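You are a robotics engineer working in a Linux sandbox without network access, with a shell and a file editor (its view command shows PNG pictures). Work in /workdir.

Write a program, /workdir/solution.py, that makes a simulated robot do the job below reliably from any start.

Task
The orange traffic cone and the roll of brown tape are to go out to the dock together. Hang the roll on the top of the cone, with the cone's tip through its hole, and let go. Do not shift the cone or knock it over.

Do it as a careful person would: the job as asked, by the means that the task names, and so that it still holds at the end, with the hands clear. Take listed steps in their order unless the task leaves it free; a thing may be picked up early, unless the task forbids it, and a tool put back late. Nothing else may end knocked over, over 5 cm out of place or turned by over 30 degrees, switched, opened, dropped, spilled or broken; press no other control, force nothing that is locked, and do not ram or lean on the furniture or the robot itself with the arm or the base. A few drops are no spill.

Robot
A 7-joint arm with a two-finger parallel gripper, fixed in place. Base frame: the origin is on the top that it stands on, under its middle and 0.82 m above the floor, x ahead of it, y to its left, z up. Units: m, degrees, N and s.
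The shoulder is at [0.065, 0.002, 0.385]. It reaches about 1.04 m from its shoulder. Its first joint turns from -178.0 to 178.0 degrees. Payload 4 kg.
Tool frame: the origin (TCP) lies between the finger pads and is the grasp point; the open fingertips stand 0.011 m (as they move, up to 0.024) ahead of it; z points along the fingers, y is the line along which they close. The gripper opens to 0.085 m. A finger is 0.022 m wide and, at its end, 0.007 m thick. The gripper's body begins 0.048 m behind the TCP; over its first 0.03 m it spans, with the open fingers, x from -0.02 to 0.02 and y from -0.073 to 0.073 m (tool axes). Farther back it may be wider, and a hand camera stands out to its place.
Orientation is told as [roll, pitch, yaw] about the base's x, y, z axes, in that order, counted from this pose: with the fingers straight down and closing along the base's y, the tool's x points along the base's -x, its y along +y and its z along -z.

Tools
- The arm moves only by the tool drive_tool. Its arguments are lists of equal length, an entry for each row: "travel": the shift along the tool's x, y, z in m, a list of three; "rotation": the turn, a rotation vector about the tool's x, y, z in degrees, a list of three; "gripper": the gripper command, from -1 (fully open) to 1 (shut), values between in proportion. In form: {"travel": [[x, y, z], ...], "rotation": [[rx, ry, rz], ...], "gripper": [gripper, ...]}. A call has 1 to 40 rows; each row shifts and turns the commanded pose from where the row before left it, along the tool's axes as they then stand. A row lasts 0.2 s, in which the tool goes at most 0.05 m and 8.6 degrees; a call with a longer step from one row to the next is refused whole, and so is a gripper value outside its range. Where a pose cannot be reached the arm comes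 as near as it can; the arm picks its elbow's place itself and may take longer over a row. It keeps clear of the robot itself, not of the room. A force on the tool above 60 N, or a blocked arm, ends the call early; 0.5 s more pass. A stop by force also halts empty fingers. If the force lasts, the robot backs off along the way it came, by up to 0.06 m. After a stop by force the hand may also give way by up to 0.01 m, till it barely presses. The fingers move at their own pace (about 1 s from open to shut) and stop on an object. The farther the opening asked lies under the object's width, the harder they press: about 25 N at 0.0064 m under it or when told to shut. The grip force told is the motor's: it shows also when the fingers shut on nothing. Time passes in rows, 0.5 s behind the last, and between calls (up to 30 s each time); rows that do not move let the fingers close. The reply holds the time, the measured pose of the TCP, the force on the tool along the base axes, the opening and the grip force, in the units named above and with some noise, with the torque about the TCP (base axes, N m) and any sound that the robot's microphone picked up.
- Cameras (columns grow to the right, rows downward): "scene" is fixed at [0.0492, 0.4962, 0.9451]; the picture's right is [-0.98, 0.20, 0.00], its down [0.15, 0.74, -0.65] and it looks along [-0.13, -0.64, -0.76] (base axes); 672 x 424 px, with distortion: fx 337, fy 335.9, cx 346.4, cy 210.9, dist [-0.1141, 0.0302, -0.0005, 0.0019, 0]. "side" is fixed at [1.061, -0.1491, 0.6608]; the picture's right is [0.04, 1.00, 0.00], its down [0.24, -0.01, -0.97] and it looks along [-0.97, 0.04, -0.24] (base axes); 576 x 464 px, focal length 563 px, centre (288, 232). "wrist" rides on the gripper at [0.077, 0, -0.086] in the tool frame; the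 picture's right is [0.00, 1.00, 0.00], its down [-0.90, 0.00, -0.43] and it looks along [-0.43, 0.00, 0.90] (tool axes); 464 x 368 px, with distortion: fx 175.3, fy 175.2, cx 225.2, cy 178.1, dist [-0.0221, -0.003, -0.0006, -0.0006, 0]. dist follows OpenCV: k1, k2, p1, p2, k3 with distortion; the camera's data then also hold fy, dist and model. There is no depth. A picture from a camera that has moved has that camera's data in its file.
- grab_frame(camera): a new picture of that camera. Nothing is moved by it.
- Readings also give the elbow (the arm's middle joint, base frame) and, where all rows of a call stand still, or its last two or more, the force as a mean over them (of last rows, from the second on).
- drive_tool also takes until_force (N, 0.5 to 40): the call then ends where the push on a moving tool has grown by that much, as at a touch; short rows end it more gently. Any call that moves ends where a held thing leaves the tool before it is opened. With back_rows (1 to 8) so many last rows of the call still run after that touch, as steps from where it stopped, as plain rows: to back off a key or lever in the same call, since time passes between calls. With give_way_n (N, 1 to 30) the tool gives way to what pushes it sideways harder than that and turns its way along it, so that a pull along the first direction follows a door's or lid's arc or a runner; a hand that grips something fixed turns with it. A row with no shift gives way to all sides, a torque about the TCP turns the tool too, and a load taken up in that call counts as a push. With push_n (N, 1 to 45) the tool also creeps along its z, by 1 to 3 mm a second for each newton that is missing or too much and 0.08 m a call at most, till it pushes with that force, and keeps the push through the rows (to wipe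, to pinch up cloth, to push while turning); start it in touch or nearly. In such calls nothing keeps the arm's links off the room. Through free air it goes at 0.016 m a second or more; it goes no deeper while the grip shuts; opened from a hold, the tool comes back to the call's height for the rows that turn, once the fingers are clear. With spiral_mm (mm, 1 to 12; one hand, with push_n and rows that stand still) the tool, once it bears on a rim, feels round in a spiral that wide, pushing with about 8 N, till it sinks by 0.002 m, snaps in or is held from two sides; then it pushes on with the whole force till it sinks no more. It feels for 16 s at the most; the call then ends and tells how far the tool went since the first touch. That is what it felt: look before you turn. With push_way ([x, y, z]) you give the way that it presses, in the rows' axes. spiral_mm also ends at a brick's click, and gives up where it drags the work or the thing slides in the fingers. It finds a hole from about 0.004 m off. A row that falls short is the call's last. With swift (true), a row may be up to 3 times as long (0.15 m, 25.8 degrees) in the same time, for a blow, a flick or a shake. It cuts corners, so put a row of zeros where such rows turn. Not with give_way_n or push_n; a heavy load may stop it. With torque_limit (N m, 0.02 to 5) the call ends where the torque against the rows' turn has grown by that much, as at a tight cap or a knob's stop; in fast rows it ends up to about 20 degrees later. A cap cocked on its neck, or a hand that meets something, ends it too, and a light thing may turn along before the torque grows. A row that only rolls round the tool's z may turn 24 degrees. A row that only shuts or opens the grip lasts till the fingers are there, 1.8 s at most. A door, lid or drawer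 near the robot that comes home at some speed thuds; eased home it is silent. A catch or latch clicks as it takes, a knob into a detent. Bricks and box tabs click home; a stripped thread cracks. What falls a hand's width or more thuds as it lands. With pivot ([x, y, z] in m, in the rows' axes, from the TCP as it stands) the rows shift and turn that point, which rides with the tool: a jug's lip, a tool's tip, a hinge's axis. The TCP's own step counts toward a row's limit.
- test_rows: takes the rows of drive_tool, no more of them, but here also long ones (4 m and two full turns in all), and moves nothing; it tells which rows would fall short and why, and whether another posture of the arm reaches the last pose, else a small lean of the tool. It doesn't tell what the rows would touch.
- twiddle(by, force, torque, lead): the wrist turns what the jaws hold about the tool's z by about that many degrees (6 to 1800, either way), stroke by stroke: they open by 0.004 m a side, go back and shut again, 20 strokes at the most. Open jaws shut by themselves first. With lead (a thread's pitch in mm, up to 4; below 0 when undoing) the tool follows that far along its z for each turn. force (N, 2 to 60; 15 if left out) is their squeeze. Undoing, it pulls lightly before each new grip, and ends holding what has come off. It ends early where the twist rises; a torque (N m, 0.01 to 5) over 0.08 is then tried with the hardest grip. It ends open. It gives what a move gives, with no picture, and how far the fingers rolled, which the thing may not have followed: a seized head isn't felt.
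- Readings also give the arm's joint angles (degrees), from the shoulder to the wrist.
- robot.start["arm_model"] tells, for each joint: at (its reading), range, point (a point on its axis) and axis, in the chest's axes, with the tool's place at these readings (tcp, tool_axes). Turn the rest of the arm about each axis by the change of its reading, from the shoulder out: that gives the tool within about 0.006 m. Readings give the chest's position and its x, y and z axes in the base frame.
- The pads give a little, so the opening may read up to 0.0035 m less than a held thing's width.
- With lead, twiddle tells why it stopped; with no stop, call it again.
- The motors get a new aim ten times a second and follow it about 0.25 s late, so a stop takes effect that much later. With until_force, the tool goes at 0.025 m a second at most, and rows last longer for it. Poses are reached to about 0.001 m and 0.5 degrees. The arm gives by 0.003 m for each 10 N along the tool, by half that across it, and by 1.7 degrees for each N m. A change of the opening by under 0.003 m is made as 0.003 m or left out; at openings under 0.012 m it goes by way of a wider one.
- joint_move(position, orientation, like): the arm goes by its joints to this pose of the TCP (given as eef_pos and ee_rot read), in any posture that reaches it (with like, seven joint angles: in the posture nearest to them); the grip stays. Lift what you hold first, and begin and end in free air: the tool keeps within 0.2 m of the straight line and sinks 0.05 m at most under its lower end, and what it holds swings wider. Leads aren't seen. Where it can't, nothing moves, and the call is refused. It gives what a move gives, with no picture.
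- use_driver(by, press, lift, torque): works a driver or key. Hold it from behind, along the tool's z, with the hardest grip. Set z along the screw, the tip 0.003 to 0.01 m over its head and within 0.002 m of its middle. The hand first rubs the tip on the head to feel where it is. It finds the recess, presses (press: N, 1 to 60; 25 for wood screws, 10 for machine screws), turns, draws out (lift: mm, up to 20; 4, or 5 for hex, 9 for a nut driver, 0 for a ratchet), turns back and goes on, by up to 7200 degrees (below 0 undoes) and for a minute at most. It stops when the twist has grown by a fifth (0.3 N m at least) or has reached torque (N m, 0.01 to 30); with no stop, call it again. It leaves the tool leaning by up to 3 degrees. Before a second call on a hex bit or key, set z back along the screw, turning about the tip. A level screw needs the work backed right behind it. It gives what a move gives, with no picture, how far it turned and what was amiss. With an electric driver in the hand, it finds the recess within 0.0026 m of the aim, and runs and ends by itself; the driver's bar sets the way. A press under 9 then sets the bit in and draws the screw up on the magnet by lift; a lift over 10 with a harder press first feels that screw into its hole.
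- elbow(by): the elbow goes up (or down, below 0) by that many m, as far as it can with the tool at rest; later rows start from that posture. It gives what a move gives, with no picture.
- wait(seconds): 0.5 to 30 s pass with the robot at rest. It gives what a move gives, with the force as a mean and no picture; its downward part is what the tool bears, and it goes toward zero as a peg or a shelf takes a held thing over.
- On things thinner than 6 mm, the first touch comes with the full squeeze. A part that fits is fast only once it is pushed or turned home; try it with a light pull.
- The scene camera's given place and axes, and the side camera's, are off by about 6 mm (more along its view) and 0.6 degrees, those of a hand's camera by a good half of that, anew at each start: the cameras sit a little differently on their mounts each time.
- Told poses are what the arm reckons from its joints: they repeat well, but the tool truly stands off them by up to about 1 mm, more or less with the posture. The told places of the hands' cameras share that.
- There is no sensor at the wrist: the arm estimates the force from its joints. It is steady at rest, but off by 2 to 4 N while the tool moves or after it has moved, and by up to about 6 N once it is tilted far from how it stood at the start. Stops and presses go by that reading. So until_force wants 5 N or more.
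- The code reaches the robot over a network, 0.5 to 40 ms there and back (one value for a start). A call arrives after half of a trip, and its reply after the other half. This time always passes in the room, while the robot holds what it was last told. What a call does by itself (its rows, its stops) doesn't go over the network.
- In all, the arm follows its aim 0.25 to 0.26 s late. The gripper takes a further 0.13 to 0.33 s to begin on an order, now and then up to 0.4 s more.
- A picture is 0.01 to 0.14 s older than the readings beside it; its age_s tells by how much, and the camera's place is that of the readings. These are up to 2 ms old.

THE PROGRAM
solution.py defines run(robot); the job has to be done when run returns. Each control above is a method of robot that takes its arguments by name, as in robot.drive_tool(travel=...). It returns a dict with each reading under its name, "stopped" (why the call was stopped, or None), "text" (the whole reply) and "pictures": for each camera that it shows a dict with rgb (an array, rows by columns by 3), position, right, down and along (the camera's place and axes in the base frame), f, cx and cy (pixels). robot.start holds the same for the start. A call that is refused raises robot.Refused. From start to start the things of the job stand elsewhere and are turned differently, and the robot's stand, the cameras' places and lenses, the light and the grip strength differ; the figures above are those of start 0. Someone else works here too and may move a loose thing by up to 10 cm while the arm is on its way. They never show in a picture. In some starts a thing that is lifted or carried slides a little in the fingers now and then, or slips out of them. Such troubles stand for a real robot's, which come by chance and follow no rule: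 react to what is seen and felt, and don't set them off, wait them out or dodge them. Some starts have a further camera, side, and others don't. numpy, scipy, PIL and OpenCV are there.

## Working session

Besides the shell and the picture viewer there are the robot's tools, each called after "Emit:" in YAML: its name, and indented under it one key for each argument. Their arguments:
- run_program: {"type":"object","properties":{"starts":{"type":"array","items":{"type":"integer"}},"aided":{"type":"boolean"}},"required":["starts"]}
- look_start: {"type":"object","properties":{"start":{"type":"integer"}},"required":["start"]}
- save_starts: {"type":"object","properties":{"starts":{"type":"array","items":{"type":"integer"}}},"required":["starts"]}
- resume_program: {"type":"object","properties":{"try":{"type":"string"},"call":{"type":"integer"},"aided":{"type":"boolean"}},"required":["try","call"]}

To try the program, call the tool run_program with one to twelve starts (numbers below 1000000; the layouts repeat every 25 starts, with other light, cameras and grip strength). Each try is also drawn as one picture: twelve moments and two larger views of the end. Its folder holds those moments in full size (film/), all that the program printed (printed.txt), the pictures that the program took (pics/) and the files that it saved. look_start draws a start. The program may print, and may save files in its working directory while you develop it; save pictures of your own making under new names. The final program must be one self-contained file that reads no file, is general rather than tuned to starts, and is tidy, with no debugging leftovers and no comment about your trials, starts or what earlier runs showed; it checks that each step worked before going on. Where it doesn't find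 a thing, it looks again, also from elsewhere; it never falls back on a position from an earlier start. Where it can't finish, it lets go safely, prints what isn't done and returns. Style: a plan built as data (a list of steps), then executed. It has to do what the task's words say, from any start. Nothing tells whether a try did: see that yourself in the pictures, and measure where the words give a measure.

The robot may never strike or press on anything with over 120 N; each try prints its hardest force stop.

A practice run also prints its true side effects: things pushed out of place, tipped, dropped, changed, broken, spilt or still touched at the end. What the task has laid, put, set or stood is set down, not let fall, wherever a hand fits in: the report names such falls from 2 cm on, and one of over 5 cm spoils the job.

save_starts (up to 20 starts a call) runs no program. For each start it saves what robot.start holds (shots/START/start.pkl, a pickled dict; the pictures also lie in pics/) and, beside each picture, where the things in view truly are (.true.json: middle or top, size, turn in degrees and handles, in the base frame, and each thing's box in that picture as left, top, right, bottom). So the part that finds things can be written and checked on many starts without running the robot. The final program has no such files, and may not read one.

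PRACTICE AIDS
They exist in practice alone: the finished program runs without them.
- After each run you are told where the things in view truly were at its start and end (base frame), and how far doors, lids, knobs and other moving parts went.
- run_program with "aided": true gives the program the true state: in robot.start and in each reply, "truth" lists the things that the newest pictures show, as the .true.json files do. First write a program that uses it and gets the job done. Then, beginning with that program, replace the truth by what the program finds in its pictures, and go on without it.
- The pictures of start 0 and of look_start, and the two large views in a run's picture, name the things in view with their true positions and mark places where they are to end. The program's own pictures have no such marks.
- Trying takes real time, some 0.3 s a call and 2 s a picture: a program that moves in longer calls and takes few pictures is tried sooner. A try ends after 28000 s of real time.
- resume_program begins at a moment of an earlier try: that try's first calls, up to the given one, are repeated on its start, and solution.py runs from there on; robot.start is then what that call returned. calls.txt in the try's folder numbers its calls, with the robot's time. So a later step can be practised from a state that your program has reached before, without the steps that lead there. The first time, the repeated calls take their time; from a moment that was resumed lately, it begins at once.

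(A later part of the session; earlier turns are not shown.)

```bash
cd /workdir/dev; cat build.sh; wc -l p*.py hook*.py; cat p1_head.py p2_arm.py
```

```text
cd /workdir/dev; cat p1_head.py p2_arm.py p3_see.py p4_job.py hook.py > ../solution.py; python3 -c "import ast;ast.parse(open('../solution.py').read())"
  139 p1_head.py
  288 p2_arm.py
  339 p3_see.py
  424 p4_job.py
   22 prof.py
   56 hook.py
   28 hook_bite.py
   32 hook_drop.py
 1328 total
"""Hang the roll of tape on the traffic cone.

The roll is wider than the jaws, so it is pinched by its wall, with the hand
slanted along the wall. On the cone it leans a little toward the hand, which
leaves room for the inner finger until the roll is nearly seated.
"""
from collections import Counter, namedtuple

import cv2
import numpy as np
from scipy import ndimage, sparse
from scipy.optimize import least_squares
from scipy.sparse.csgraph import dijkstra
from scipy.spatial import KDTree
from scipy.spatial.transform import Rotation

UP = np.array([0.0, 0.0, 1.0])
FINGERS_DOWN = np.diag([-1.0, 1.0, -1.0])

# The two things of the job (m).
ROLL_OUTER, ROLL_INNER, ROLL_HEIGHT = 0.0555, 0.0378, 0.048
CORE_RADIUS = 0.040           # middle of the pale card core
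ROLL_WALL = ROLL_OUTER - ROLL_INNER
CONE_HEIGHT, CONE_TIP_RADIUS, CONE_TAPER = 0.46, 0.0297, 0.1065
TIP_ROUNDING = 0.009
CONE_FOOT_RADIUS, CONE_FOOT_HEIGHT = 0.17, 0.035
SEAT_HEIGHT = 0.429           # middle of the roll when it hangs on the cone
GOODS_HEIGHT = 0.40           # other goods may stand this tall wherever the bench has not been seen

# The robot's own stand, arm and hand (m).
PLATE_LOW, PLATE_HIGH = np.array([-0.09, -0.125, 0.07]), np.array([0.12, 0.22, 0.10])
MAST, MAST_RADIUS = np.array([-0.055, 0.17]), 0.028
MAST_HEAD, MAST_HEAD_RADIUS = np.array([-0.03, 0.17, 0.85]), 0.07
FULL_OPENING, FINGER_REACH, FINGER_HALF_WIDTH = 0.085, 0.0235, 0.011
UPPER_ARM_BALLS, UPPER_ARM_RADIUS = np.linspace(0, 1, 8)[1:], 0.06
FOREARM_BALLS = np.array([  # share of its length, offset along the elbow's axis, radius
    [0.18, 0.030, 0.042], [0.33, 0.022, 0.042], [0.48, 0.005, 0.042], [0.64, 0, 0.042],
    [0.80, 0, 0.046], [1.0, 0, 0.056]])
HAND_BALLS = np.array([  # x, y, z in the tool frame, radius
    [0, 0, -0.26, 0.050], [0, 0, -0.21, 0.045], [0, 0, -0.16, 0.045], [0, 0, -0.11, 0.045],
    [0.08, 0, -0.095, 0.028], [-0.045, 0, -0.095, 0.025],
    [0.06, 0.025, -0.155, 0.028], [0.06, -0.025, -0.155, 0.028],
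    [0, 0.04, -0.07, 0.027], [0, -0.04, -0.07, 0.027],
    [0, 0.032, -0.03, 0.022], [0, -0.032, -0.03, 0.022],
    [0, 0.022, 0.008, 0.015], [0, -0.022, 0.008, 0.015]])

# How the job is done.
SLANTS = (30.0, 20.0, 42.0)   # degrees from the vertical along the wall, the best first
BITE = 0.016                  # how far the fingers reach down the wall
LEAN = 6.0                    # degrees, the cone's half angle
APPROACH_OPENING = 0.048
HOVER = 0.10
PANS = ((0.07, 0.0), (0.0, -0.07))
OFF_CENTRE = 0.0036           # of the leaning roll's middle, toward the hand
VIEW_HEIGHT, VIEW_BACK = 0.55, 0.135
ABOVE_HEIGHT, ENTERED_HEIGHT = 0.502, 0.47
FINGER_DIP = 0.012            # how far the inner finger fits down beside the tip


class Setback(Exception):
    """A step did not work out; the plan goes on at the step named by `resume`."""

    def __init__(self, reason, resume=None):
        super().__init__(reason)
        self.resume = resume


# ---------------------------------------------------------------- geometry

def unit(v):
    return v / np.linalg.norm(v, axis=-1, keepdims=True)


def turn(axis, degrees):
    return Rotation.from_rotvec(np.asarray(axis, float) * degrees, degrees=True).as_matrix()


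def heading(degrees):
    return np.array([np.cos(np.radians(degrees)), np.sin(np.radians(degrees)), 0.0])


def angle_between(a, b):
    return np.degrees(np.arccos(np.clip(np.sum(a * b, axis=-1), -1, 1)))


def cross_axes(axis):
    """Two unit vectors square to the axis (or to each of several axes) and to each other."""
    first = unit(np.cross(axis, [0.31, 0.47, 0.11]))
    return first, np.cross(axis, first)


def spokes(axis, count):
    first, second = cross_axes(axis)
    angles = np.linspace(0, 2 * np.pi, count, endpoint=False)[:, None]
    return first[..., None, :] * np.cos(angles) + second[..., None, :] * np.sin(angles)


def tilted_axes(spacing):
    """Directions all over the upper half sphere, about that many degrees apart."""
    axes = []
    for tilt in np.radians(np.linspace(0, 90, round(90 / spacing) + 1)):
        count = max(round(360 / spacing * np.sin(tilt)), 1)
        axes += list(np.cos(tilt) * UP + np.sin(tilt) * spokes(UP, count))
    return np.array(axes)


def lattice(*lines):
    return np.stack(np.meshgrid(*lines, indexing="ij"), -1)


def around(reach, step):
    return np.arange(-round(reach / step), round(reach / step) + 1) * step


def half_height(axis):
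    """How high the roll's middle is when it rests with its axis that way."""
    return ROLL_HEIGHT / 2 * abs(axis[2]) + ROLL_OUTER * np.hypot(axis[0], axis[1])


def cone_radius(z):
    return CONE_TIP_RADIUS + CONE_TAPER * (CONE_HEIGHT - z)


def tool_pose(reading):
    rotation = Rotation.from_euler("xyz", reading["ee_rot"], degrees=True).as_matrix()
    return np.array(reading["eef_pos"], float), rotation @ FINGERS_DOWN


def wall_grasp(centre, axis, outward, side, slant):
    """Tool pose that pinches the roll's wall where `outward` points, from the end `axis`."""
    y = side * outward
    along = np.cross(axis, y)
    s, c = np.sin(np.radians(slant)), np.cos(np.radians(slant))
    rotation = np.column_stack([c * along + s * axis, y, s * along - c * axis])
    height = ROLL_HEIGHT / 2 - BITE + FINGER_REACH * c + FINGER_HALF_WIDTH * s
    shift = BITE * s / c / 2 - FINGER_REACH * s
    radius = ROLL_INNER + ROLL_WALL / 2 - 0.001
    return centre + radius * outward + height * axis + shift * along, rotation


# ---------------------------------------------------------------- the arm and its room

class Arm:
    """Kinematics for many postures (rows of joint angles in radians) at once."""

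    def __init__(self, start):
        model = start["arm_model"]
        chest = np.array(start["chest axes"], float).T
        self.home = np.radians(model["at"])
        self.low, self.high = np.radians(model["range"]).T
        self.points = np.array(model["point"]) @ chest.T + start["chest position"]
        self.axes = unit(np.array(model["axis"]) @ chest.T)
        self.skews = [np.cross(np.eye(3), axis) for axis in self.axes]
        self.tcp, self.rotation = tool_pose(start)

    def forward(self, q):
        """TCP, tool axes, joint points and joint axes."""
        q = np.atleast_2d(q)
        rotation, shift = np.tile(np.eye(3), (len(q), 1, 1)), np.zeros((len(q), 3))
        points, axes = [], []
        for point, axis, skew, change in zip(self.points, self.axes, self.skews, (q - self.home).T):
            points.append(rotation @ point + shift)
            axes.append(rotation @ axis)
            change = change[:, None, None]
            rotation = rotation @ (np.eye(3) + np.sin(change) * skew + (1 - np.cos(change)) * (skew @ skew))
            shift = points[-1] - rotation @ point
        return rotation @ self.tcp + shift, rotation @ self.rotation, np.stack(points, 1), np.stack(axes, 1)

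    def inverse(self, position, rotation, seeds, rounds=30):
        """Postures near the seeds for the given poses, and which of them reach."""
        q = np.atleast_2d(seeds).copy()
        for _ in range(rounds):
            tcp, tool, points, axes = self.forward(q)
            twist = Rotation.from_matrix(rotation @ tool.transpose(0, 2, 1)).as_rotvec()
            error = np.hstack([position - tcp, 0.3 * twist])
            jacobian = np.concatenate([np.cross(axes, tcp[:, None] - points), 0.3 * axes], 2)
            gram = jacobian.transpose(0, 2, 1) @ jacobian + 1e-4 * np.eye(6)
            step = (jacobian @ np.linalg.solve(gram, error[..., None]))[..., 0]
            step *= np.minimum(1, 0.4 / (np.abs(step).max(1, keepdims=True) + 1e-12))
            q = np.clip(q + step, self.low + 0.03, self.high - 0.03)
        return q, np.linalg.norm(error, axis=1) < 5e-4

    def seeds(self, positions, rng):
        """Random elbow-up postures that face the given places."""
        q = np.radians(rng.uniform([-60, -10, -80, 25, -70, 30, -170], [60, 70, 80, 130, 70, 110, 170],
                                   (len(positions), 7)))
        offsets = positions - self.points[0]
        q[:, 0] += np.arctan2(offsets[:, 1], offsets[:, 0])
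        return np.clip(q, self.low + 0.1, self.high - 0.1)

    def slack(self, q):
        """Degrees left to the nearest joint limit, or to a straight elbow."""
        to_limit = np.degrees(np.minimum(q - self.low, self.high - q).min(-1))
        return np.minimum(to_limit, np.degrees(q[..., 3]) / 2 - 6)

    def balls(self, q):
        """Centres and radii of balls that cover the upper arm, the forearm and the hand; and the tool's pose."""
        tcp, tool, points, axes = self.forward(q)
        shoulder, elbow, wrist = points[:, [1]], points[:, [3]], points[:, [5]]
        upper = shoulder + UPPER_ARM_BALLS[:, None] * (elbow - shoulder)
        fore = elbow + FOREARM_BALLS[:, [0]] * (wrist - elbow) + FOREARM_BALLS[:, [1]] * axes[:, [3]]
        hand = tcp[:, None] + HAND_BALLS[:, :3] @ tool.transpose(0, 2, 1)
        radii = np.r_[np.full(len(UPPER_ARM_BALLS), UPPER_ARM_RADIUS), FOREARM_BALLS[:, 2], HAND_BALLS[:, 3]]
        return np.concatenate([upper, fore, hand], 1), radii, tcp, tool


class Room:
    """What the arm has to keep clear of: its stand, the cone and the goods on the bench."""

    CELL = 0.02

    def __init__(self, arm):
        self.arm = arm
        self.cone = None    # its place on the bench
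        self.load = None    # centre and axis of the held roll, in the tool frame
        self.lane = None    # from where the held roll lay to the cone: a line with the bench under it
        self.stand_margin = 0.0
        self.voxels = lattice(around(1.2, self.CELL), around(1.2, self.CELL), np.arange(29) * self.CELL)
        self.heights = self.gaps = None
        self.forget_goods()

    def set_heights(self, heights):
        self.heights = heights
        self.gaps = self.CELL * ndimage.distance_transform_edt(self.voxels[..., 2] > heights[..., None] + 1e-6)

    def forget_goods(self):
        from_base = np.linalg.norm(self.voxels[:, :, 0, :2] - self.arm.points[0, :2], axis=-1)
        self.set_heights(np.where(from_base < 0.16, 0.0, GOODS_HEIGHT))

    def take_in(self, relief):
        """Goods stand on the bench, so none is taller than the lowest line of sight over it."""
        lowest = np.where(relief.in_sight(self.voxels), self.voxels[..., 2], GOODS_HEIGHT).min(-1)
        self.set_heights(np.minimum(self.heights, lowest))

    def to_lane(self, p):
        """Level shifts from points to the lane."""
        start, end = self.lane
        along = (end - start) * [1, 1, 0]
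        share = np.clip((p - start) @ along / (along @ along + 1e-6), 0, 1)
        return (start + share[..., None] * along - p) * [1, 1, 0]

    def gap_to_goods(self, p):
        index = np.moveaxis((p - self.voxels[0, 0, 0]) / self.CELL, -1, 0)
        return np.minimum(ndimage.map_coordinates(self.gaps, index, order=1, mode="nearest"), p[..., 2])

    def gap_to_stand(self, p):
        plate = np.linalg.norm(np.maximum(np.maximum(PLATE_LOW - p, p - PLATE_HIGH), 0), axis=-1)
        mast = np.hypot(np.linalg.norm(p[..., :2] - MAST, axis=-1), np.maximum(p[..., 2] - MAST_HEAD[2], 0))
        head = np.linalg.norm(p - MAST_HEAD, axis=-1) - MAST_HEAD_RADIUS
        return np.minimum(plate, np.minimum(mast - MAST_RADIUS, head) - self.stand_margin)

    def gap_to_column(self, p):
        shoulder = self.arm.points[1]
        across = np.linalg.norm(p[..., :2] - self.arm.points[0, :2], axis=-1)
        return np.hypot(across, np.maximum(p[..., 2] - shoulder[2], 0)) - 0.065

    def gap_to_cone(self, p):
        if self.cone is None:
            from_base = np.linalg.norm(p[..., :2] - self.arm.points[0, :2], axis=-1)
            return np.hypot(np.maximum(0.17 - from_base, 0), np.maximum(p[..., 2] - CONE_HEIGHT, 0))
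        across, z = np.linalg.norm(p[..., :2] - self.cone[:2], axis=-1), p[..., 2]
        body = np.hypot(np.maximum(across - cone_radius(np.minimum(z, CONE_HEIGHT)), 0),
                        np.maximum(z - CONE_HEIGHT, 0))
        foot = np.hypot(np.maximum(across - CONE_FOOT_RADIUS, 0), np.maximum(z - CONE_FOOT_HEIGHT, 0))
        return np.minimum(body, foot)

    def clearance(self, q, at_cone=False, at_bench=False):
        """Least gap (m) in each posture; the fingers and the load may be let near their work."""
        centres, radii, tcp, tool = self.arm.balls(q)
        if self.load is not None and not (at_cone or at_bench):
            centres = np.concatenate([centres, (tcp + tool @ self.load[0])[:, None]], 1)
            radii = np.r_[radii, ROLL_OUTER + 0.005]
        elbow, hand = len(UPPER_ARM_BALLS) - 1, -len(HAND_BALLS) - 2
        fingers = -6 if at_cone else -4 if at_bench else None
        checks = [(self.gap_to_stand, slice(None)), (self.gap_to_column, slice(hand, None)),
                  (self.gap_to_goods, slice(elbow, fingers)), (self.gap_to_cone, slice(fingers if at_cone else None))]
        return np.min([(gap(centres[:, part]) - radii[part]).min(1) for gap, part in checks], axis=0)


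class Planner:
    """Chooses postures and joint paths that keep the arm clear."""

    def __init__(self, arm, room):
        self.arm, self.room = arm, room
        self.rng = np.random.default_rng(0)

    def choose(self, ways, now, costs=0.0, tries=16, **allowed):
        """The best of several straight tool moves, each a list of places and one orientation.

        Returns its index and the posture to begin it in, or None.
        """
        index = np.repeat(np.arange(len(ways)), tries)
        places = np.array([way[0] for way in ways])[index]
        rotations = np.array([way[1] for way in ways])[index]
        first, fine = self.arm.inverse(places[:, 0], rotations, self.arm.seeds(places[:, 0], self.rng))
        index, places, rotations, first = index[fine], places[fine], rotations[fine], first[fine]
        if not len(index):
            return None
        q, gap, slack = first, self.room.clearance(first, **allowed), self.arm.slack(first)
        for k in range(1, places.shape[1]):
            q, fine = self.arm.inverse(places[:, k], rotations, q, rounds=6)
            gap = np.minimum(gap, np.where(fine, self.room.clearance(q, **allowed), -1))
            slack = np.minimum(slack, self.arm.slack(q))
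        cost = (np.broadcast_to(costs, len(ways))[index] + 100 * np.maximum(0.06 - gap, 0)
                + 0.2 * np.maximum(15 - slack, 0) + 0.15 * np.linalg.norm(first - now, axis=1))
        cost[(gap < 0.005) | (slack < 2.5)] = np.inf
        best = np.argmin(cost)
        self.last = (gap[best], slack[best], cost[best])  # DEV
        return (index[best], first[best]) if np.isfinite(cost[best]) else None

    def leg_costs(self, a, b, ends):
        """Cost of straight joint moves from postures a to postures b; infinite where not clear.

        Next to the ends of the whole path the gap may be as small as it is there.
        """
        q = np.linspace(a, b, 24, axis=1).reshape(-1, 7)
        gap = self.room.clearance(q)
        needed = self.room.clearance(ends) - 0.006 + 0.1 * np.linalg.norm(q[:, None] - ends, axis=-1)
        blocked = (gap < np.minimum(needed.min(1), 0.03)).reshape(len(a), -1).any(1)
        tcp, tool, _, _ = self.arm.forward(q)
        dear = 1 + 150 * np.maximum(0.08 - gap, 0)
        if self.room.load is not None:
            centre, axis = self.room.load
            dear += np.maximum(angle_between(tool @ axis, UP) - 15, 0) / 6
            dear += 40 * np.maximum(np.linalg.norm(self.room.to_lane(tcp + tool @ centre), axis=1) - 0.03, 0)
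        steps = np.linalg.norm(np.diff(tcp.reshape(len(a), -1, 3), axis=1), axis=-1)
        steps += np.linalg.norm(b - a, axis=1, keepdims=True) / 150
        return np.where(blocked, np.inf, 0.1 + (steps * dear.reshape(len(a), -1)[:, 1:]).sum(1))

    def cheapest(self, nodes, pairs):
        """The cheapest route from the first posture to the last along the paired ones, or None."""
        i, j = np.array(sorted({(min(pair), max(pair)) for pair in pairs if pair[0] != pair[1]})).T
        last = len(nodes) - 1
        graph = sparse.csr_matrix((self.leg_costs(nodes[i], nodes[j], nodes[[0, last]]), (i, j)), (last + 1, last + 1))
        costs, following = dijkstra(graph, directed=False, indices=last, return_predecessors=True)
        if not np.isfinite(costs[0]):
            return None
        route = [0]
        while route[-1] != last:
            route.append(following[route[-1]])
        return nodes[route]

    def level_over_lane(self, q):
        """Postures near the given ones that hold the roll level and over the lane."""
        centre, axis = self.room.load
        tcp, tool, _, _ = self.arm.forward(q)
        level = Rotation.from_rotvec(np.cross(tool @ axis, UP)).as_matrix() @ tool
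        return self.arm.inverse(tcp + self.room.to_lane(tcp + level @ centre), level, q, rounds=6)[0]

    def path(self, start, goal):
        """Postures that lead from start to goal through a random roadmap, or None."""
        if self.room.load is None and self.room.clearance(np.linspace(start, goal, 40)).min() > 0.06:
            return [goal]
        for spread, count in ((0.4, 300), (0.7, 600), (1.0, 1200)):
            share = np.clip(self.rng.uniform(-0.2, 1.2, (5000, 1)), 0, 1)
            nodes = start + share * (goal - start) + self.rng.normal(0, spread, (5000, 7)) * self.rng.random((5000, 1))
            nodes = np.clip(nodes, self.arm.low + 0.06, self.arm.high - 0.06)
            if self.room.load is not None:
                nodes[::2] = self.level_over_lane(nodes[::2])
            nodes = np.r_[[start], nodes[(self.room.clearance(nodes) > 0.03) & (nodes[:, 3] > 0.2)][:count], [goal]]
            near = KDTree(nodes).query(nodes, min(7, len(nodes)))[1]
            route = self.cheapest(nodes, [(i, j) for i, row in enumerate(near) for j in (0, len(nodes) - 1, *row)])
            if route is not None:
                return self.shortened(self.shortened(route))[1:]
        return None

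    def shortened(self, route):
        nodes = np.r_[np.linspace(route[:-1], route[1:], 3, endpoint=False, axis=1).reshape(-1, 7), route[-1:]]
        shorter = self.cheapest(nodes, [(i, j) for i in range(len(nodes)) for j in range(i)])
        return route if shorter is None else shorter


class Hand:
    """Moves the tool and remembers the newest readings."""

    def __init__(self, robot, arm, planner):
        self.robot, self.arm, self.planner = robot, arm, planner
        self.reading = robot.start
        self.command = -1.0

    @property
    def pose(self):
        return tool_pose(self.reading)

    @property
    def joints(self):
        return np.radians(self.reading["joint angles"])

    @property
    def opening(self):
        return self.reading["grip_width"]

    def set_opening(self, opening):
        self.command = float(np.clip(1 - 2 * opening / FULL_OPENING, -1, 1))
        still = [[0.0, 0.0, 0.0]] * 3
        self.reading = self.robot.drive_tool(travel=still, rotation=still, gripper=[self.command] * 3)

    def glide(self, position, rotation=None, step=0.02, **options):
        """A straight move of the TCP; returns why it was stopped, or None."""
        here, tool = self.pose
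        twist = Rotation.from_matrix(tool.T @ (tool if rotation is None else rotation)).as_rotvec(degrees=True)
        shift = position - here
        rows = int(np.clip(np.ceil(max(np.linalg.norm(shift) / step, np.linalg.norm(twist) / 4)), 1, 40))
        travel = [((tool @ turn(twist, k / rows)).T @ shift / rows).tolist() for k in range(rows)]
        self.reading = self.robot.drive_tool(travel=travel, rotation=[(twist / rows).tolist()] * rows,
                                             gripper=[self.command] * rows, **options)
        return self.reading["stopped"]

    def legs(self, goal, fineness):
        """Splits a clear joint path to the goal into short moves."""
        route = self.planner.path(self.joints, goal)
        if route is None:
            raise Setback("no clear way for the arm")
        q = self.joints
        for target in route:
            tcp = self.arm.forward(np.linspace(q, target, 10))[0]
            length = np.linalg.norm(np.diff(tcp, axis=0), axis=1).sum()
            count = int(np.ceil(fineness * max(length / 0.25, np.degrees(np.abs(target - q)).max() / 60, 0.1)))
            yield from np.linspace(q, target, count + 1)[1:]
            q = target

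    def swing(self, q):
        tcp, tool, _, _ = self.arm.forward(q)
        angles = Rotation.from_matrix(tool[0] @ FINGERS_DOWN).as_euler("xyz", degrees=True)
        self.reading = self.robot.joint_move(position=tcp[0].tolist(), orientation=angles.tolist(),
                                             like=np.degrees(q).tolist())
```

```bash
cd /workdir/dev; cat p4_job.py; cat hook.py
```

```text
# ---------------------------------------------------------------- the job

class Job:
    """The steps of the job and what they have found out."""

    def __init__(self, robot):
        self.robot = robot
        self.arm = Arm(robot.start)
        self.room = Room(self.arm)
        self.planner = Planner(self.arm, self.room)
        self.hand = Hand(robot, self.arm, self.planner)
        self.camera_shift = np.zeros(3)
        self.viewpoints = []
        self.roll, self.roll_axis = None, UP
        self.last_seen = []
        self.grasp, self.failed_grasps = None, []
        self.lifted_pose = None
        self.toward_hand = None

        tcp, tool = self.hand.pose
        wrist = Picture(robot.start["pictures"]["wrist"])
        self.camera_place, self.camera_axes = tool.T @ (wrist.position - tcp), wrist.axes @ tool

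    # -- looking

    def picture(self, camera="wrist"):
        data = self.robot.grab_frame(camera=camera)["pictures"][camera]
        if camera != "wrist":
            return Picture(data)
        tcp, tool = self.hand.pose
        picture = Picture(data, tool @ self.camera_shift)
        picture.hide_fingers(tcp, tool, self.hand.opening)
        return picture

    def all_pictures(self):
        return [self.picture(camera) for camera in self.robot.start["pictures"]]

    def look_at(self, target, heights, pans=()):
        """Brings the hand camera over a point and returns a picture, and one more for each pan."""
        aim = unit(self.camera_axes[2] - 0.15 * self.camera_axes[1])
        frame = np.column_stack([self.camera_axes[0], np.cross(aim, self.camera_axes[0]), aim])
        toward_base = unit((self.arm.points[0] - target) * [1, 1, 0])
        offsets = [np.zeros(3)] + [r * heading(angle) for r in (0.12, 0.25, 0.4) for angle in range(0, 360, 45)]
        ways, costs = [], []
        for height, offset in ((height, offset) for height in heights for offset in offsets):
            eye = np.r_[target[:2], height] + offset
            sight = np.linspace(eye, target, 30)[:-3]
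            gap = self.room.gap_to_stand(sight).min()
            if self.room.cone is not None:
                gap = min(gap, self.room.gap_to_cone(sight).min())
            along = unit(target - eye)
            for angle in range(0, 360, 45):
                right = unit(np.cross(along, heading(angle)))
                down = np.cross(along, right)
                tool = np.column_stack([right, down, along]) @ frame.T
                tcp = eye - tool @ self.camera_place
                ways.append(([tcp] + [tcp + np.array(pan) @ self.camera_axes[:2] @ tool.T for pan in pans], tool))
                repeats = sum(max(np.sum(tool * seen) - 1, 0) for place, seen in self.viewpoints
                              if np.linalg.norm(place - tcp) < 0.25)
                costs.append(5 * np.linalg.norm(offset) + 40 * max(0.06 - gap, 0) + 2 * abs(height - heights[0])
                             + 0.5 * max(down @ toward_base, 0) + 0.5 * repeats)
        choice = self.planner.choose(ways, self.hand.joints, costs, tries=4)
        if choice is None:
            return []
        self.travel(choice[1])
        self.viewpoints.append(self.hand.pose)
        pictures = [self.picture()]
        for place in ways[choice[0]][0][1:]:
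            self.hand.glide(place, step=0.03)
            pictures.append(self.picture())
        return pictures

    def places_around(self):
        """Points all round the stand, the nearest to the hand first."""
        places = [0.55 * heading(angle) for angle in range(-135, 136, 45)]
        return sorted(places, key=lambda place: np.linalg.norm(place - self.hand.pose[0]))

    def survey(self, target):
        """Maps the goods round a point; returns the roll's rough centre and axis if it lies in view."""
        pictures = self.look_at(target * [1, 1, 0], heights=(0.6, 0.52, 0.68), pans=PANS)
        if not pictures:
            return None
        relief = Relief(pictures)
        self.room.take_in(relief)
        for axes, least in (([UP], 1.4), (tilted_axes(25), 1.0)):
            matches = [(score, centre, axis) for axis in axes for score, centre
                       in best_places(roll_scores, pictures, relief.centres(half_height(axis)), axis)[:1]]
            score, centre, axis = max(matches, key=lambda match: match[0], default=(0, None, None))
            self.note('survey', score, centre, axis)  # DEV
            if score > least:
                return centre, axis
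        return None

    def see_lying_roll(self, reach):
        """Updates the roll's pose from a new picture; returns how far off the old one was."""
        picture = self.picture()
        seen = locate_roll(picture, self.roll, self.roll_axis, reach)
        self.note('roll', seen)  # DEV
        if seen is None:
            raise Setback("the roll is not where it was", resume="find the roll")
        centre, axis = seen
        if abs(centre[2] - ROLL_HEIGHT / 2) < 0.014 and angle_between(axis, UP) < 6:
            centre, axis = fit_roll(picture, centre, UP, tilt_doubt=0.5)[0], UP
            rise = (centre[2] - ROLL_HEIGHT / 2) * UP
            self.camera_shift -= self.hand.pose[1].T @ rise
            centre = centre - rise
        moved = np.linalg.norm(centre - self.roll) + ROLL_OUTER * np.linalg.norm(axis - self.roll_axis)
        self.roll, self.roll_axis = centre, axis
        return moved

    def see_held_roll(self, picture):
        """Measures how the roll sits in the fingers."""
        tcp, tool = self.hand.pose
        centre, axis = self.room.load
        seen = locate_roll(picture, tcp + tool @ centre, tool @ axis, reach=0.018)
        self.note('roll', seen)  # DEV
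        if seen is None:
            self.hand.set_opening(0.0)
            self.check_grip()
            raise Setback("the roll cannot be made out in the fingers", resume="find the roll")
        self.room.load = tool.T @ (seen[0] - tcp), tool.T @ seen[1]
        return seen

    # -- moving

    def check_grip(self, resume="find the roll"):
        if self.room.load is not None and self.hand.opening < ROLL_WALL / 2:
            self.room.load = None
            self.last_seen = [self.hand.pose[0]]
            raise Setback("the roll slipped out of the fingers", resume=resume)

    def travel(self, goal):
        """Goes to a posture; where a move is refused, tries a wider way in shorter legs."""
        for attempt in range(3):
            self.room.stand_margin = 0.015 * attempt
            try:
                return self.follow(self.hand.legs(goal, fineness=1 + attempt))
            except self.robot.Refused as refusal:
                print(f"a move was refused: {refusal}")
            finally:
                self.room.stand_margin = 0.0
        raise Setback("the arm does not take the way")

    def follow(self, postures):
        for posture in postures:
            before = self.hand.joints
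            self.hand.swing(posture)
            self.check_grip()
            if self.hand.reading["stopped"]:
                self.hand.swing(before)
                self.room.forget_goods()
                raise Setback("the arm met something on its way",
                              resume="find the roll" if self.room.load is None else None)

    def grasp_pose(self, outward, side, slant):
        outward = unit(outward - (outward @ self.roll_axis) * self.roll_axis)
        return wall_grasp(self.roll, self.roll_axis, outward, side, slant)

    def grasp_cost(self, end, outward, side, slant):
        """Prefers the best slant, free room for the outer finger, and grasps unlike those that failed."""
        crowding = max(0.05 - self.room.gap_to_goods(self.roll + [0.095 * outward + 0.04 * end])[0], 0)
        likeness = sum(max(outward @ other, 0) + max(side * other_side * (outward @ other), 0)
                       for other, other_side, _ in self.failed_grasps)
        return 0.1 * abs(slant - SLANTS[0]) + 40 * crowding + 1.5 * likeness

    def way_up(self):
        """Shifts that lift the roll, first drawing it out from under the stand's plate if need be."""
        away = (self.roll - np.clip(self.roll, PLATE_LOW, PLATE_HIGH)) * [1, 1, 0]
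        missing = ROLL_OUTER + 0.012 - np.linalg.norm(away)
        pull = missing * unit(away) if missing > 0 and away.any() and self.roll[2] < PLATE_LOW[2] else np.zeros(3)
        return [0.007 * UP, 0.007 * UP + pull, HOVER * UP + pull]

    def hanging_pose(self, height, toward_hand, back=0.0):
        """Tool pose that holds the roll on the cone's axis at a height, or that far back from it."""
        centre, axis = self.room.load
        outward = unit(np.cross(np.cross(axis, -centre), axis))
        lean = turn(np.cross(UP, toward_hand), LEAN)
        tool = (lean @ np.column_stack([toward_hand, UP, np.cross(toward_hand, UP)])
                @ np.array([outward, axis, np.cross(outward, axis)]))
        place = self.room.cone + height * UP + OFF_CENTRE * toward_hand - back * unit(tool[:, 0] * [1, 1, 0])
        return place - tool @ centre, tool

    def release_height(self, toward_hand):
        """The roll's height when the inner finger is as far down beside the tip as it fits."""
        tcp, tool = self.hanging_pose(SEAT_HEIGHT, toward_hand)
        fingertip = tcp[2] + FINGER_REACH * tool[2, 2] - FINGER_HALF_WIDTH * abs(tool[2, 0])
        return SEAT_HEIGHT + max(CONE_HEIGHT - FINGER_DIP - fingertip, 0.003)

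    def set_roll_down(self):
        """Puts a held roll back where it was lifted."""
        if self.room.load is None:
            return
        joints, tcp, tool = self.lifted_pose
        self.travel(joints)
        self.hand.glide(tcp, tool)
        self.hand.glide(tcp - HOVER * UP, step=0.005, until_force=7)
        self.hand.set_opening(APPROACH_OPENING)
        self.room.load = None
        self.hand.glide(self.hand.pose[0] + HOVER * self.roll_axis)

    # -- steps

    def find_cone(self):
        self.room.cone = None
        feet, pictures = bench_places(0.0), self.all_pictures()
        guesses = [place for _, place in best_places(cone_scores, pictures, feet)[:1]]
        for target in [None] + guesses + self.places_around():
            if target is not None:
                pictures += self.look_at(target + 0.2 * UP, heights=(0.72, 0.8))
            for score, place in best_places(cone_scores, pictures, feet)[:1]:
                self.note('coarse cone', score, place)  # DEV
                if score > 0.7:
                    self.room.cone = place
                    return
        raise Setback("the cone is nowhere to be seen")

    def find_roll(self):
        self.set_roll_down()
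        if self.hand.command > -1:
            self.hand.set_opening(FULL_OPENING)
        matches = best_places(roll_scores, self.all_pictures(), bench_places(ROLL_HEIGHT / 2))
        self.note('coarse roll', *matches[0])  # DEV
        likely = [place for score, place in matches if score > 0.8]
        possible = [place for score, place in matches[:2] if 0.4 < score <= 0.8]
        for target in likely + self.last_seen + possible + self.places_around():
            seen = self.survey(target)
            if seen is not None:
                self.roll, self.roll_axis = seen
                self.last_seen = [self.roll]
                return
        raise Setback("the roll is nowhere to be seen")

    def reach_over_roll(self):
        grasps = [(end, outward, side, slant) for end in (self.roll_axis, -self.roll_axis) if end[2] > -0.2
                  for outward in spokes(end, 24) if outward[2] > -0.4 for side in (1, -1) for slant in SLANTS]
        ways = []
        for end, *grasp in grasps:
            tcp, tool = wall_grasp(self.roll, end, *grasp)
            ways.append((tcp + np.array([HOVER * end, HOVER / 2 * end, *self.way_up()]), tool))
        choice = self.planner.choose(ways, self.hand.joints, [self.grasp_cost(*grasp) for grasp in grasps],
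                                     at_bench=True, at_cone=self.roll[2] > SEAT_HEIGHT - 0.02)
        if choice is None:
            raise Setback("no clear way to the roll is known", resume="find the roll")
        self.roll_axis, *self.grasp = grasps[choice[0]]
        self.note('grasp', *self.grasp, self.planner.last, np.degrees(choice[1]))  # DEV
        self.hand.set_opening(APPROACH_OPENING)
        self.travel(choice[1])
        if self.see_lying_roll(reach=0.15) > 0.025:
            raise Setback("the roll lies otherwise than planned for")

    def straddle_wall(self):
        hover = self.hand.pose
        try:
            for height, reach in ((0.035, 0.12), (0.0, 0.015)):
                tcp, tool = self.grasp_pose(*self.grasp)
                if self.hand.glide(tcp + height * self.roll_axis, tool, step=0.005, until_force=8):
                    self.failed_grasps.append(self.grasp)
                    raise Setback("the hand met something on its way down", resume="reach over the roll")
                if self.see_lying_roll(reach) > 0.012:
                    raise Setback("the roll has moved", resume="reach over the roll")
        except Setback:
            self.hand.glide(*hover)
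            raise
        self.hand.glide(*self.grasp_pose(*self.grasp))

    def grip_wall(self):
        self.hand.set_opening(0.0)
        tcp, tool = self.hand.pose
        if not ROLL_WALL - 0.004 < self.hand.opening < ROLL_WALL + 0.010:
            self.failed_grasps.append(self.grasp)
            self.hand.set_opening(APPROACH_OPENING)
            self.hand.glide(tcp + HOVER * self.roll_axis)
            raise Setback("the fingers did not shut on the wall", resume="find the roll")
        self.room.load = tool.T @ (self.roll - tcp), tool.T @ self.roll_axis
        self.room.lane = self.roll, self.room.cone
        self.failed_grasps = []

    def lift_roll(self):
        start = self.hand.pose[0]
        for shift in self.way_up():
            if np.linalg.norm(start + shift - self.hand.pose[0]) > 0.003:
                self.hand.glide(start + shift, step=0.012)
        self.check_grip()
        self.lifted_pose = self.hand.joints, *self.hand.pose
        self.see_held_roll(self.picture())

    def carry_to_cone(self):
        headings = [heading(angle) for angle in range(0, 360, 10)]
        ways = []
        for toward in headings:
            stations = [(VIEW_HEIGHT, 0), (VIEW_HEIGHT, VIEW_BACK / 2), (VIEW_HEIGHT, VIEW_BACK),
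                        (ABOVE_HEIGHT, 0), (self.release_height(toward), 0)]
            poses = [self.hanging_pose(height, toward, back) for height, back in stations]
            ways.append(([tcp for tcp, _ in poses], poses[0][1]))
        choice = self.planner.choose(ways, self.hand.joints, tries=40, at_cone=True)
        if choice is None:
            raise Setback("the cone's tip is out of reach with this grasp", resume="find the roll")
        self.toward_hand = headings[choice[0]]
        self.note('place', self.toward_hand, self.planner.last, np.degrees(choice[1]))  # DEV
        self.travel(choice[1])

    def sight_cone(self):
        """Looks for the tip through the hole and, if it is not there, past the roll."""
        feet = self.room.cone + lattice(around(0.15, 0.004), around(0.15, 0.004), [0.0]).reshape(-1, 3)
        for back in (0, VIEW_BACK):
            if back:
                self.hand.glide(*self.hanging_pose(VIEW_HEIGHT, self.toward_hand, back))
            picture = self.picture()
            roll = self.see_held_roll(picture)
            guesses = [self.room.cone, *(self.room.cone + 0.014 * spokes(UP, 6))]
            guesses.append(feet[np.argmax(cone_scores(picture, feet))])
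            place, agreeing = max((fit_cone(picture, guess, (0.012, 0.006, 0.003, 0.002), roll) for guess in guesses),
                                  key=lambda fit: fit[1])
            self.note('cone', guesses[0], guesses[-1], place, agreeing, fit_cone.last)  # DEV
            if agreeing >= 35:
                break
        else:
            self.find_cone()
            raise Setback("the cone's tip was not where expected", resume="carry the roll to the cone")
        moved, self.room.cone = np.linalg.norm(place - self.room.cone), place
        if moved > 0.04:
            raise Setback("the cone stands elsewhere than planned for", resume="carry the roll to the cone")

    def thread_tip(self):
        """Lowers the roll in stages, lining the hole up with the tip after each."""
        self.hand.glide(*self.hanging_pose(VIEW_HEIGHT - 0.01, self.toward_hand))
        self.check_grip(resume="draw the hand back")
        try:
            for height in (ABOVE_HEIGHT, ENTERED_HEIGHT):
                self.lower_to(height)
                picture = self.picture()
                roll = self.see_held_roll(picture)
                place, agreeing = fit_cone(picture, self.room.cone, (0.005, 0.003, 0.002), roll)
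                self.note('cone', place, agreeing, fit_cone.last)  # DEV
                if agreeing < 15:
                    raise Setback("the tip does not show in the hole", resume="carry the roll to the cone")
                self.room.cone = place
                self.hand.glide(*self.hanging_pose(height, self.toward_hand))
                self.check_grip()
            self.lower_to(self.release_height(self.toward_hand))
        except Setback as setback:
            if self.room.load is None:
                setback.resume = "draw the hand back"
            else:
                self.hand.glide(self.hand.pose[0] + (VIEW_HEIGHT - ENTERED_HEIGHT) * UP, step=0.008)
            raise

    def lower_to(self, height):
        tcp, tool = self.hanging_pose(height, self.toward_hand)
        self.hand.glide(tcp, tool, step=0.004, until_force=7)
        self.check_grip()
        self.note('lowered', height, self.hand.pose[0] - tcp, self.hand.reading['ft_force'], self.hand.reading['stopped'], peek=height < 0.465)  # DEV
        if self.hand.pose[0][2] - tcp[2] > 0.005:
            raise Setback("the roll caught on the tip", resume="carry the roll to the cone")

    def let_go(self):
        self.hand.set_opening(self.hand.opening + 0.004)
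        self.room.load = None
        self.note('open', self.hand.reading['ft_force'], self.hand.opening, peek=True)  # DEV

    def draw_back(self):
        leaning = turn(np.cross(UP, self.toward_hand), LEAN) @ UP
        self.hand.glide(self.hand.pose[0] + 0.025 * leaning + 0.001 * self.toward_hand, step=0.005)
        self.hand.glide(self.hand.pose[0] + 0.07 * UP)

    def check_result(self):
        seat = self.room.cone + SEAT_HEIGHT * UP
        seen = locate_roll(self.picture(), seat + 0.005 * UP, UP, reach=0.03)
        self.note('roll', seen)  # DEV
        if seen is None:
            raise Setback("the roll is not on the cone", resume="find the roll")
        if np.linalg.norm(seen[0] - seat) > 0.014:
            self.roll, self.roll_axis = seen
            raise Setback("the roll is stuck on the tip", resume="reach over the roll")

    def clear_hand(self):
        tcp, tool = self.hand.pose
        self.hand.glide(tcp - 0.06 * tool[:, 2])


Step = namedtuple("Step", "name action tries")

PLAN = [
    Step("find the cone", Job.find_cone, 2),
    Step("find the roll", Job.find_roll, 4),
    Step("reach over the roll", Job.reach_over_roll, 12),
    Step("straddle its wall", Job.straddle_wall, 8),
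    Step("grip the wall", Job.grip_wall, 4),
    Step("lift the roll", Job.lift_roll, 8),
    Step("carry the roll to the cone", Job.carry_to_cone, 8),
    Step("sight the cone's tip", Job.sight_cone, 6),
    Step("thread the tip through the hole", Job.thread_tip, 6),
    Step("let go", Job.let_go, 1),
    Step("draw the hand back", Job.draw_back, 1),
    Step("check the result", Job.check_result, 6),
    Step("clear the hand", Job.clear_hand, 1),
]


def run(robot):
    job = Job(robot)
    names = [step.name for step in PLAN]
    index, failures = 0, Counter()
    while index < len(PLAN):
        step = PLAN[index]
        try:
            step.action(job)
            index += 1
        except (Setback, robot.Refused) as setback:
            print(f"{step.name}: {setback}")
            failures[step.name] += 1
            if failures[step.name] >= step.tries:
                return give_up(job, step)
            index = names.index(getattr(setback, "resume", None) or step.name)
    print("Done: the roll hangs on the cone.")


def give_up(job, step):
    try:
        job.set_roll_down()
    except (Setback, job.robot.Refused) as setback:
        print(f"set the roll down: {setback}")
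    print(f"Not done: could not {step.name}, so the roll may not hang on the cone.")


# ---- development hooks
import json as _json
np.set_printoptions(precision=4, suppress=True, linewidth=200)
class _Spy:
    def __init__(s, robot):
        s._r = robot; s.start = robot.start; s.Refused = robot.Refused; s.T = {}; s.log = []; s.last = robot.start; s.n = 0
        s.take(robot.start)
    def take(s, r):
        for t in r.get('truth') or []: s.T[t['name']] = t
    def __getattr__(s, name):
        f = getattr(s._r, name)
        def call(**k):
            try: r = f(**k); s.n += 1
            except s.Refused:
                print('   REFUSED', name, s.last['eef_pos'], s.last['joint angles'], '->', {a: np.round(b, 3).tolist() for a, b in k.items()}); raise
            if name == 'joint_move':
                d = np.abs(np.array(k['like']) - r['joint angles']).max(); dt = r['time_s'] - s.last['time_s']
                if d > 6 and abs(r['joint angles'][1]) > 12: print('   OFF', s.n, np.round(k['like']), r['joint angles'], 'from', s.last['joint angles'])
            if name == 'grab_frame':
                s.take(r); s.log.append(dict(taken=r.get('taken'), cam=k['camera'], truth=r.get('truth'), reading={a: s.last[a] for a in ('eef_pos', 'ee_rot', 'grip_width', 'joint angles')}, step=_Spy.step))
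                _json.dump(s.log, open('piclog.json', 'w'), default=str)
            else:
                s.last = r
                extra = [l for l in r['text'].split('\n') if l.split(':')[0] not in r and l.strip()] + ['%s: %s' % (a, r[a]) for a in r if 'sound' in a or 'hear' in a]
                if extra: print('   !', s.n, name, r.get('time_s'), r.get('eef_pos'), r.get('grip_width'), ' / '.join(extra)[:200])
            return r
        return call
def _note(self, tag, *a, peek=False):
    s = self.robot
    if peek and s.T: s.grab_frame(camera='wrist')
    out = [np.round(x, 4) if not isinstance(x, (str, type(None))) else x for x in a] if tag != 'roll' else []
    tr = ''
    if tag == 'roll':
        out = ['share %.2f/%d' % locate_roll.last, 'w', self.hand.opening] + (['NONE'] if a[0] is None else [a[0][0], 'tilt %.0f' % angle_between(a[0][1], UP)])
    if 'tape roll' in s.T and 'traffic cone' in s.T:
        r, c = np.array(s.T['tape roll']['centre']), np.array(s.T['traffic cone']['centre'])
        if tag == 'roll': tr = 'ERR %s true tilt %s' % ((1e3 * (a[0][0] - r)).round(1) if a[0] else r, s.T['tape roll']['tilt'])
        elif tag == 'cone': tr = 'ERR %s' % (1e3 * (a[-3][:2] - c[:2])).round(1)
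        elif tag == 'survey': tr = 'true %s %s' % (r, s.T['tape roll']['tilt'])
        elif peek: tr = 'roll-cone %s z %s tilt %s cone %s %s' % ((1e3 * (r - c)[:2]).round(), r[2], s.T['tape roll']['tilt'], c[:2], s.T['traffic cone']['tilt'])
    if _VERBOSE or tag in ('grasp', 'place', 'survey') or (tag == 'roll' and locate_roll.last[0] < 0.7): print('  ', s.n, tag, *out, tr)
    print('  ', s.n, '%.0fs' % s.last['time_s'], tag, *out, tr, file=_LOG, flush=True)
_VERBOSE = False
_LOG = open('notes.txt', 'w')
Job.note = _note
def _wrap(name, f):
    def g(job):
        _Spy.step = name; return f(job)
    return g
for _i, _s in enumerate(PLAN): PLAN[_i] = _s._replace(action=_wrap(_s[0], _s[1]))
_Spy.step = ''
_run = run
def run(robot): _run(_Spy(robot))
fit_cone.last = 0, 0
```

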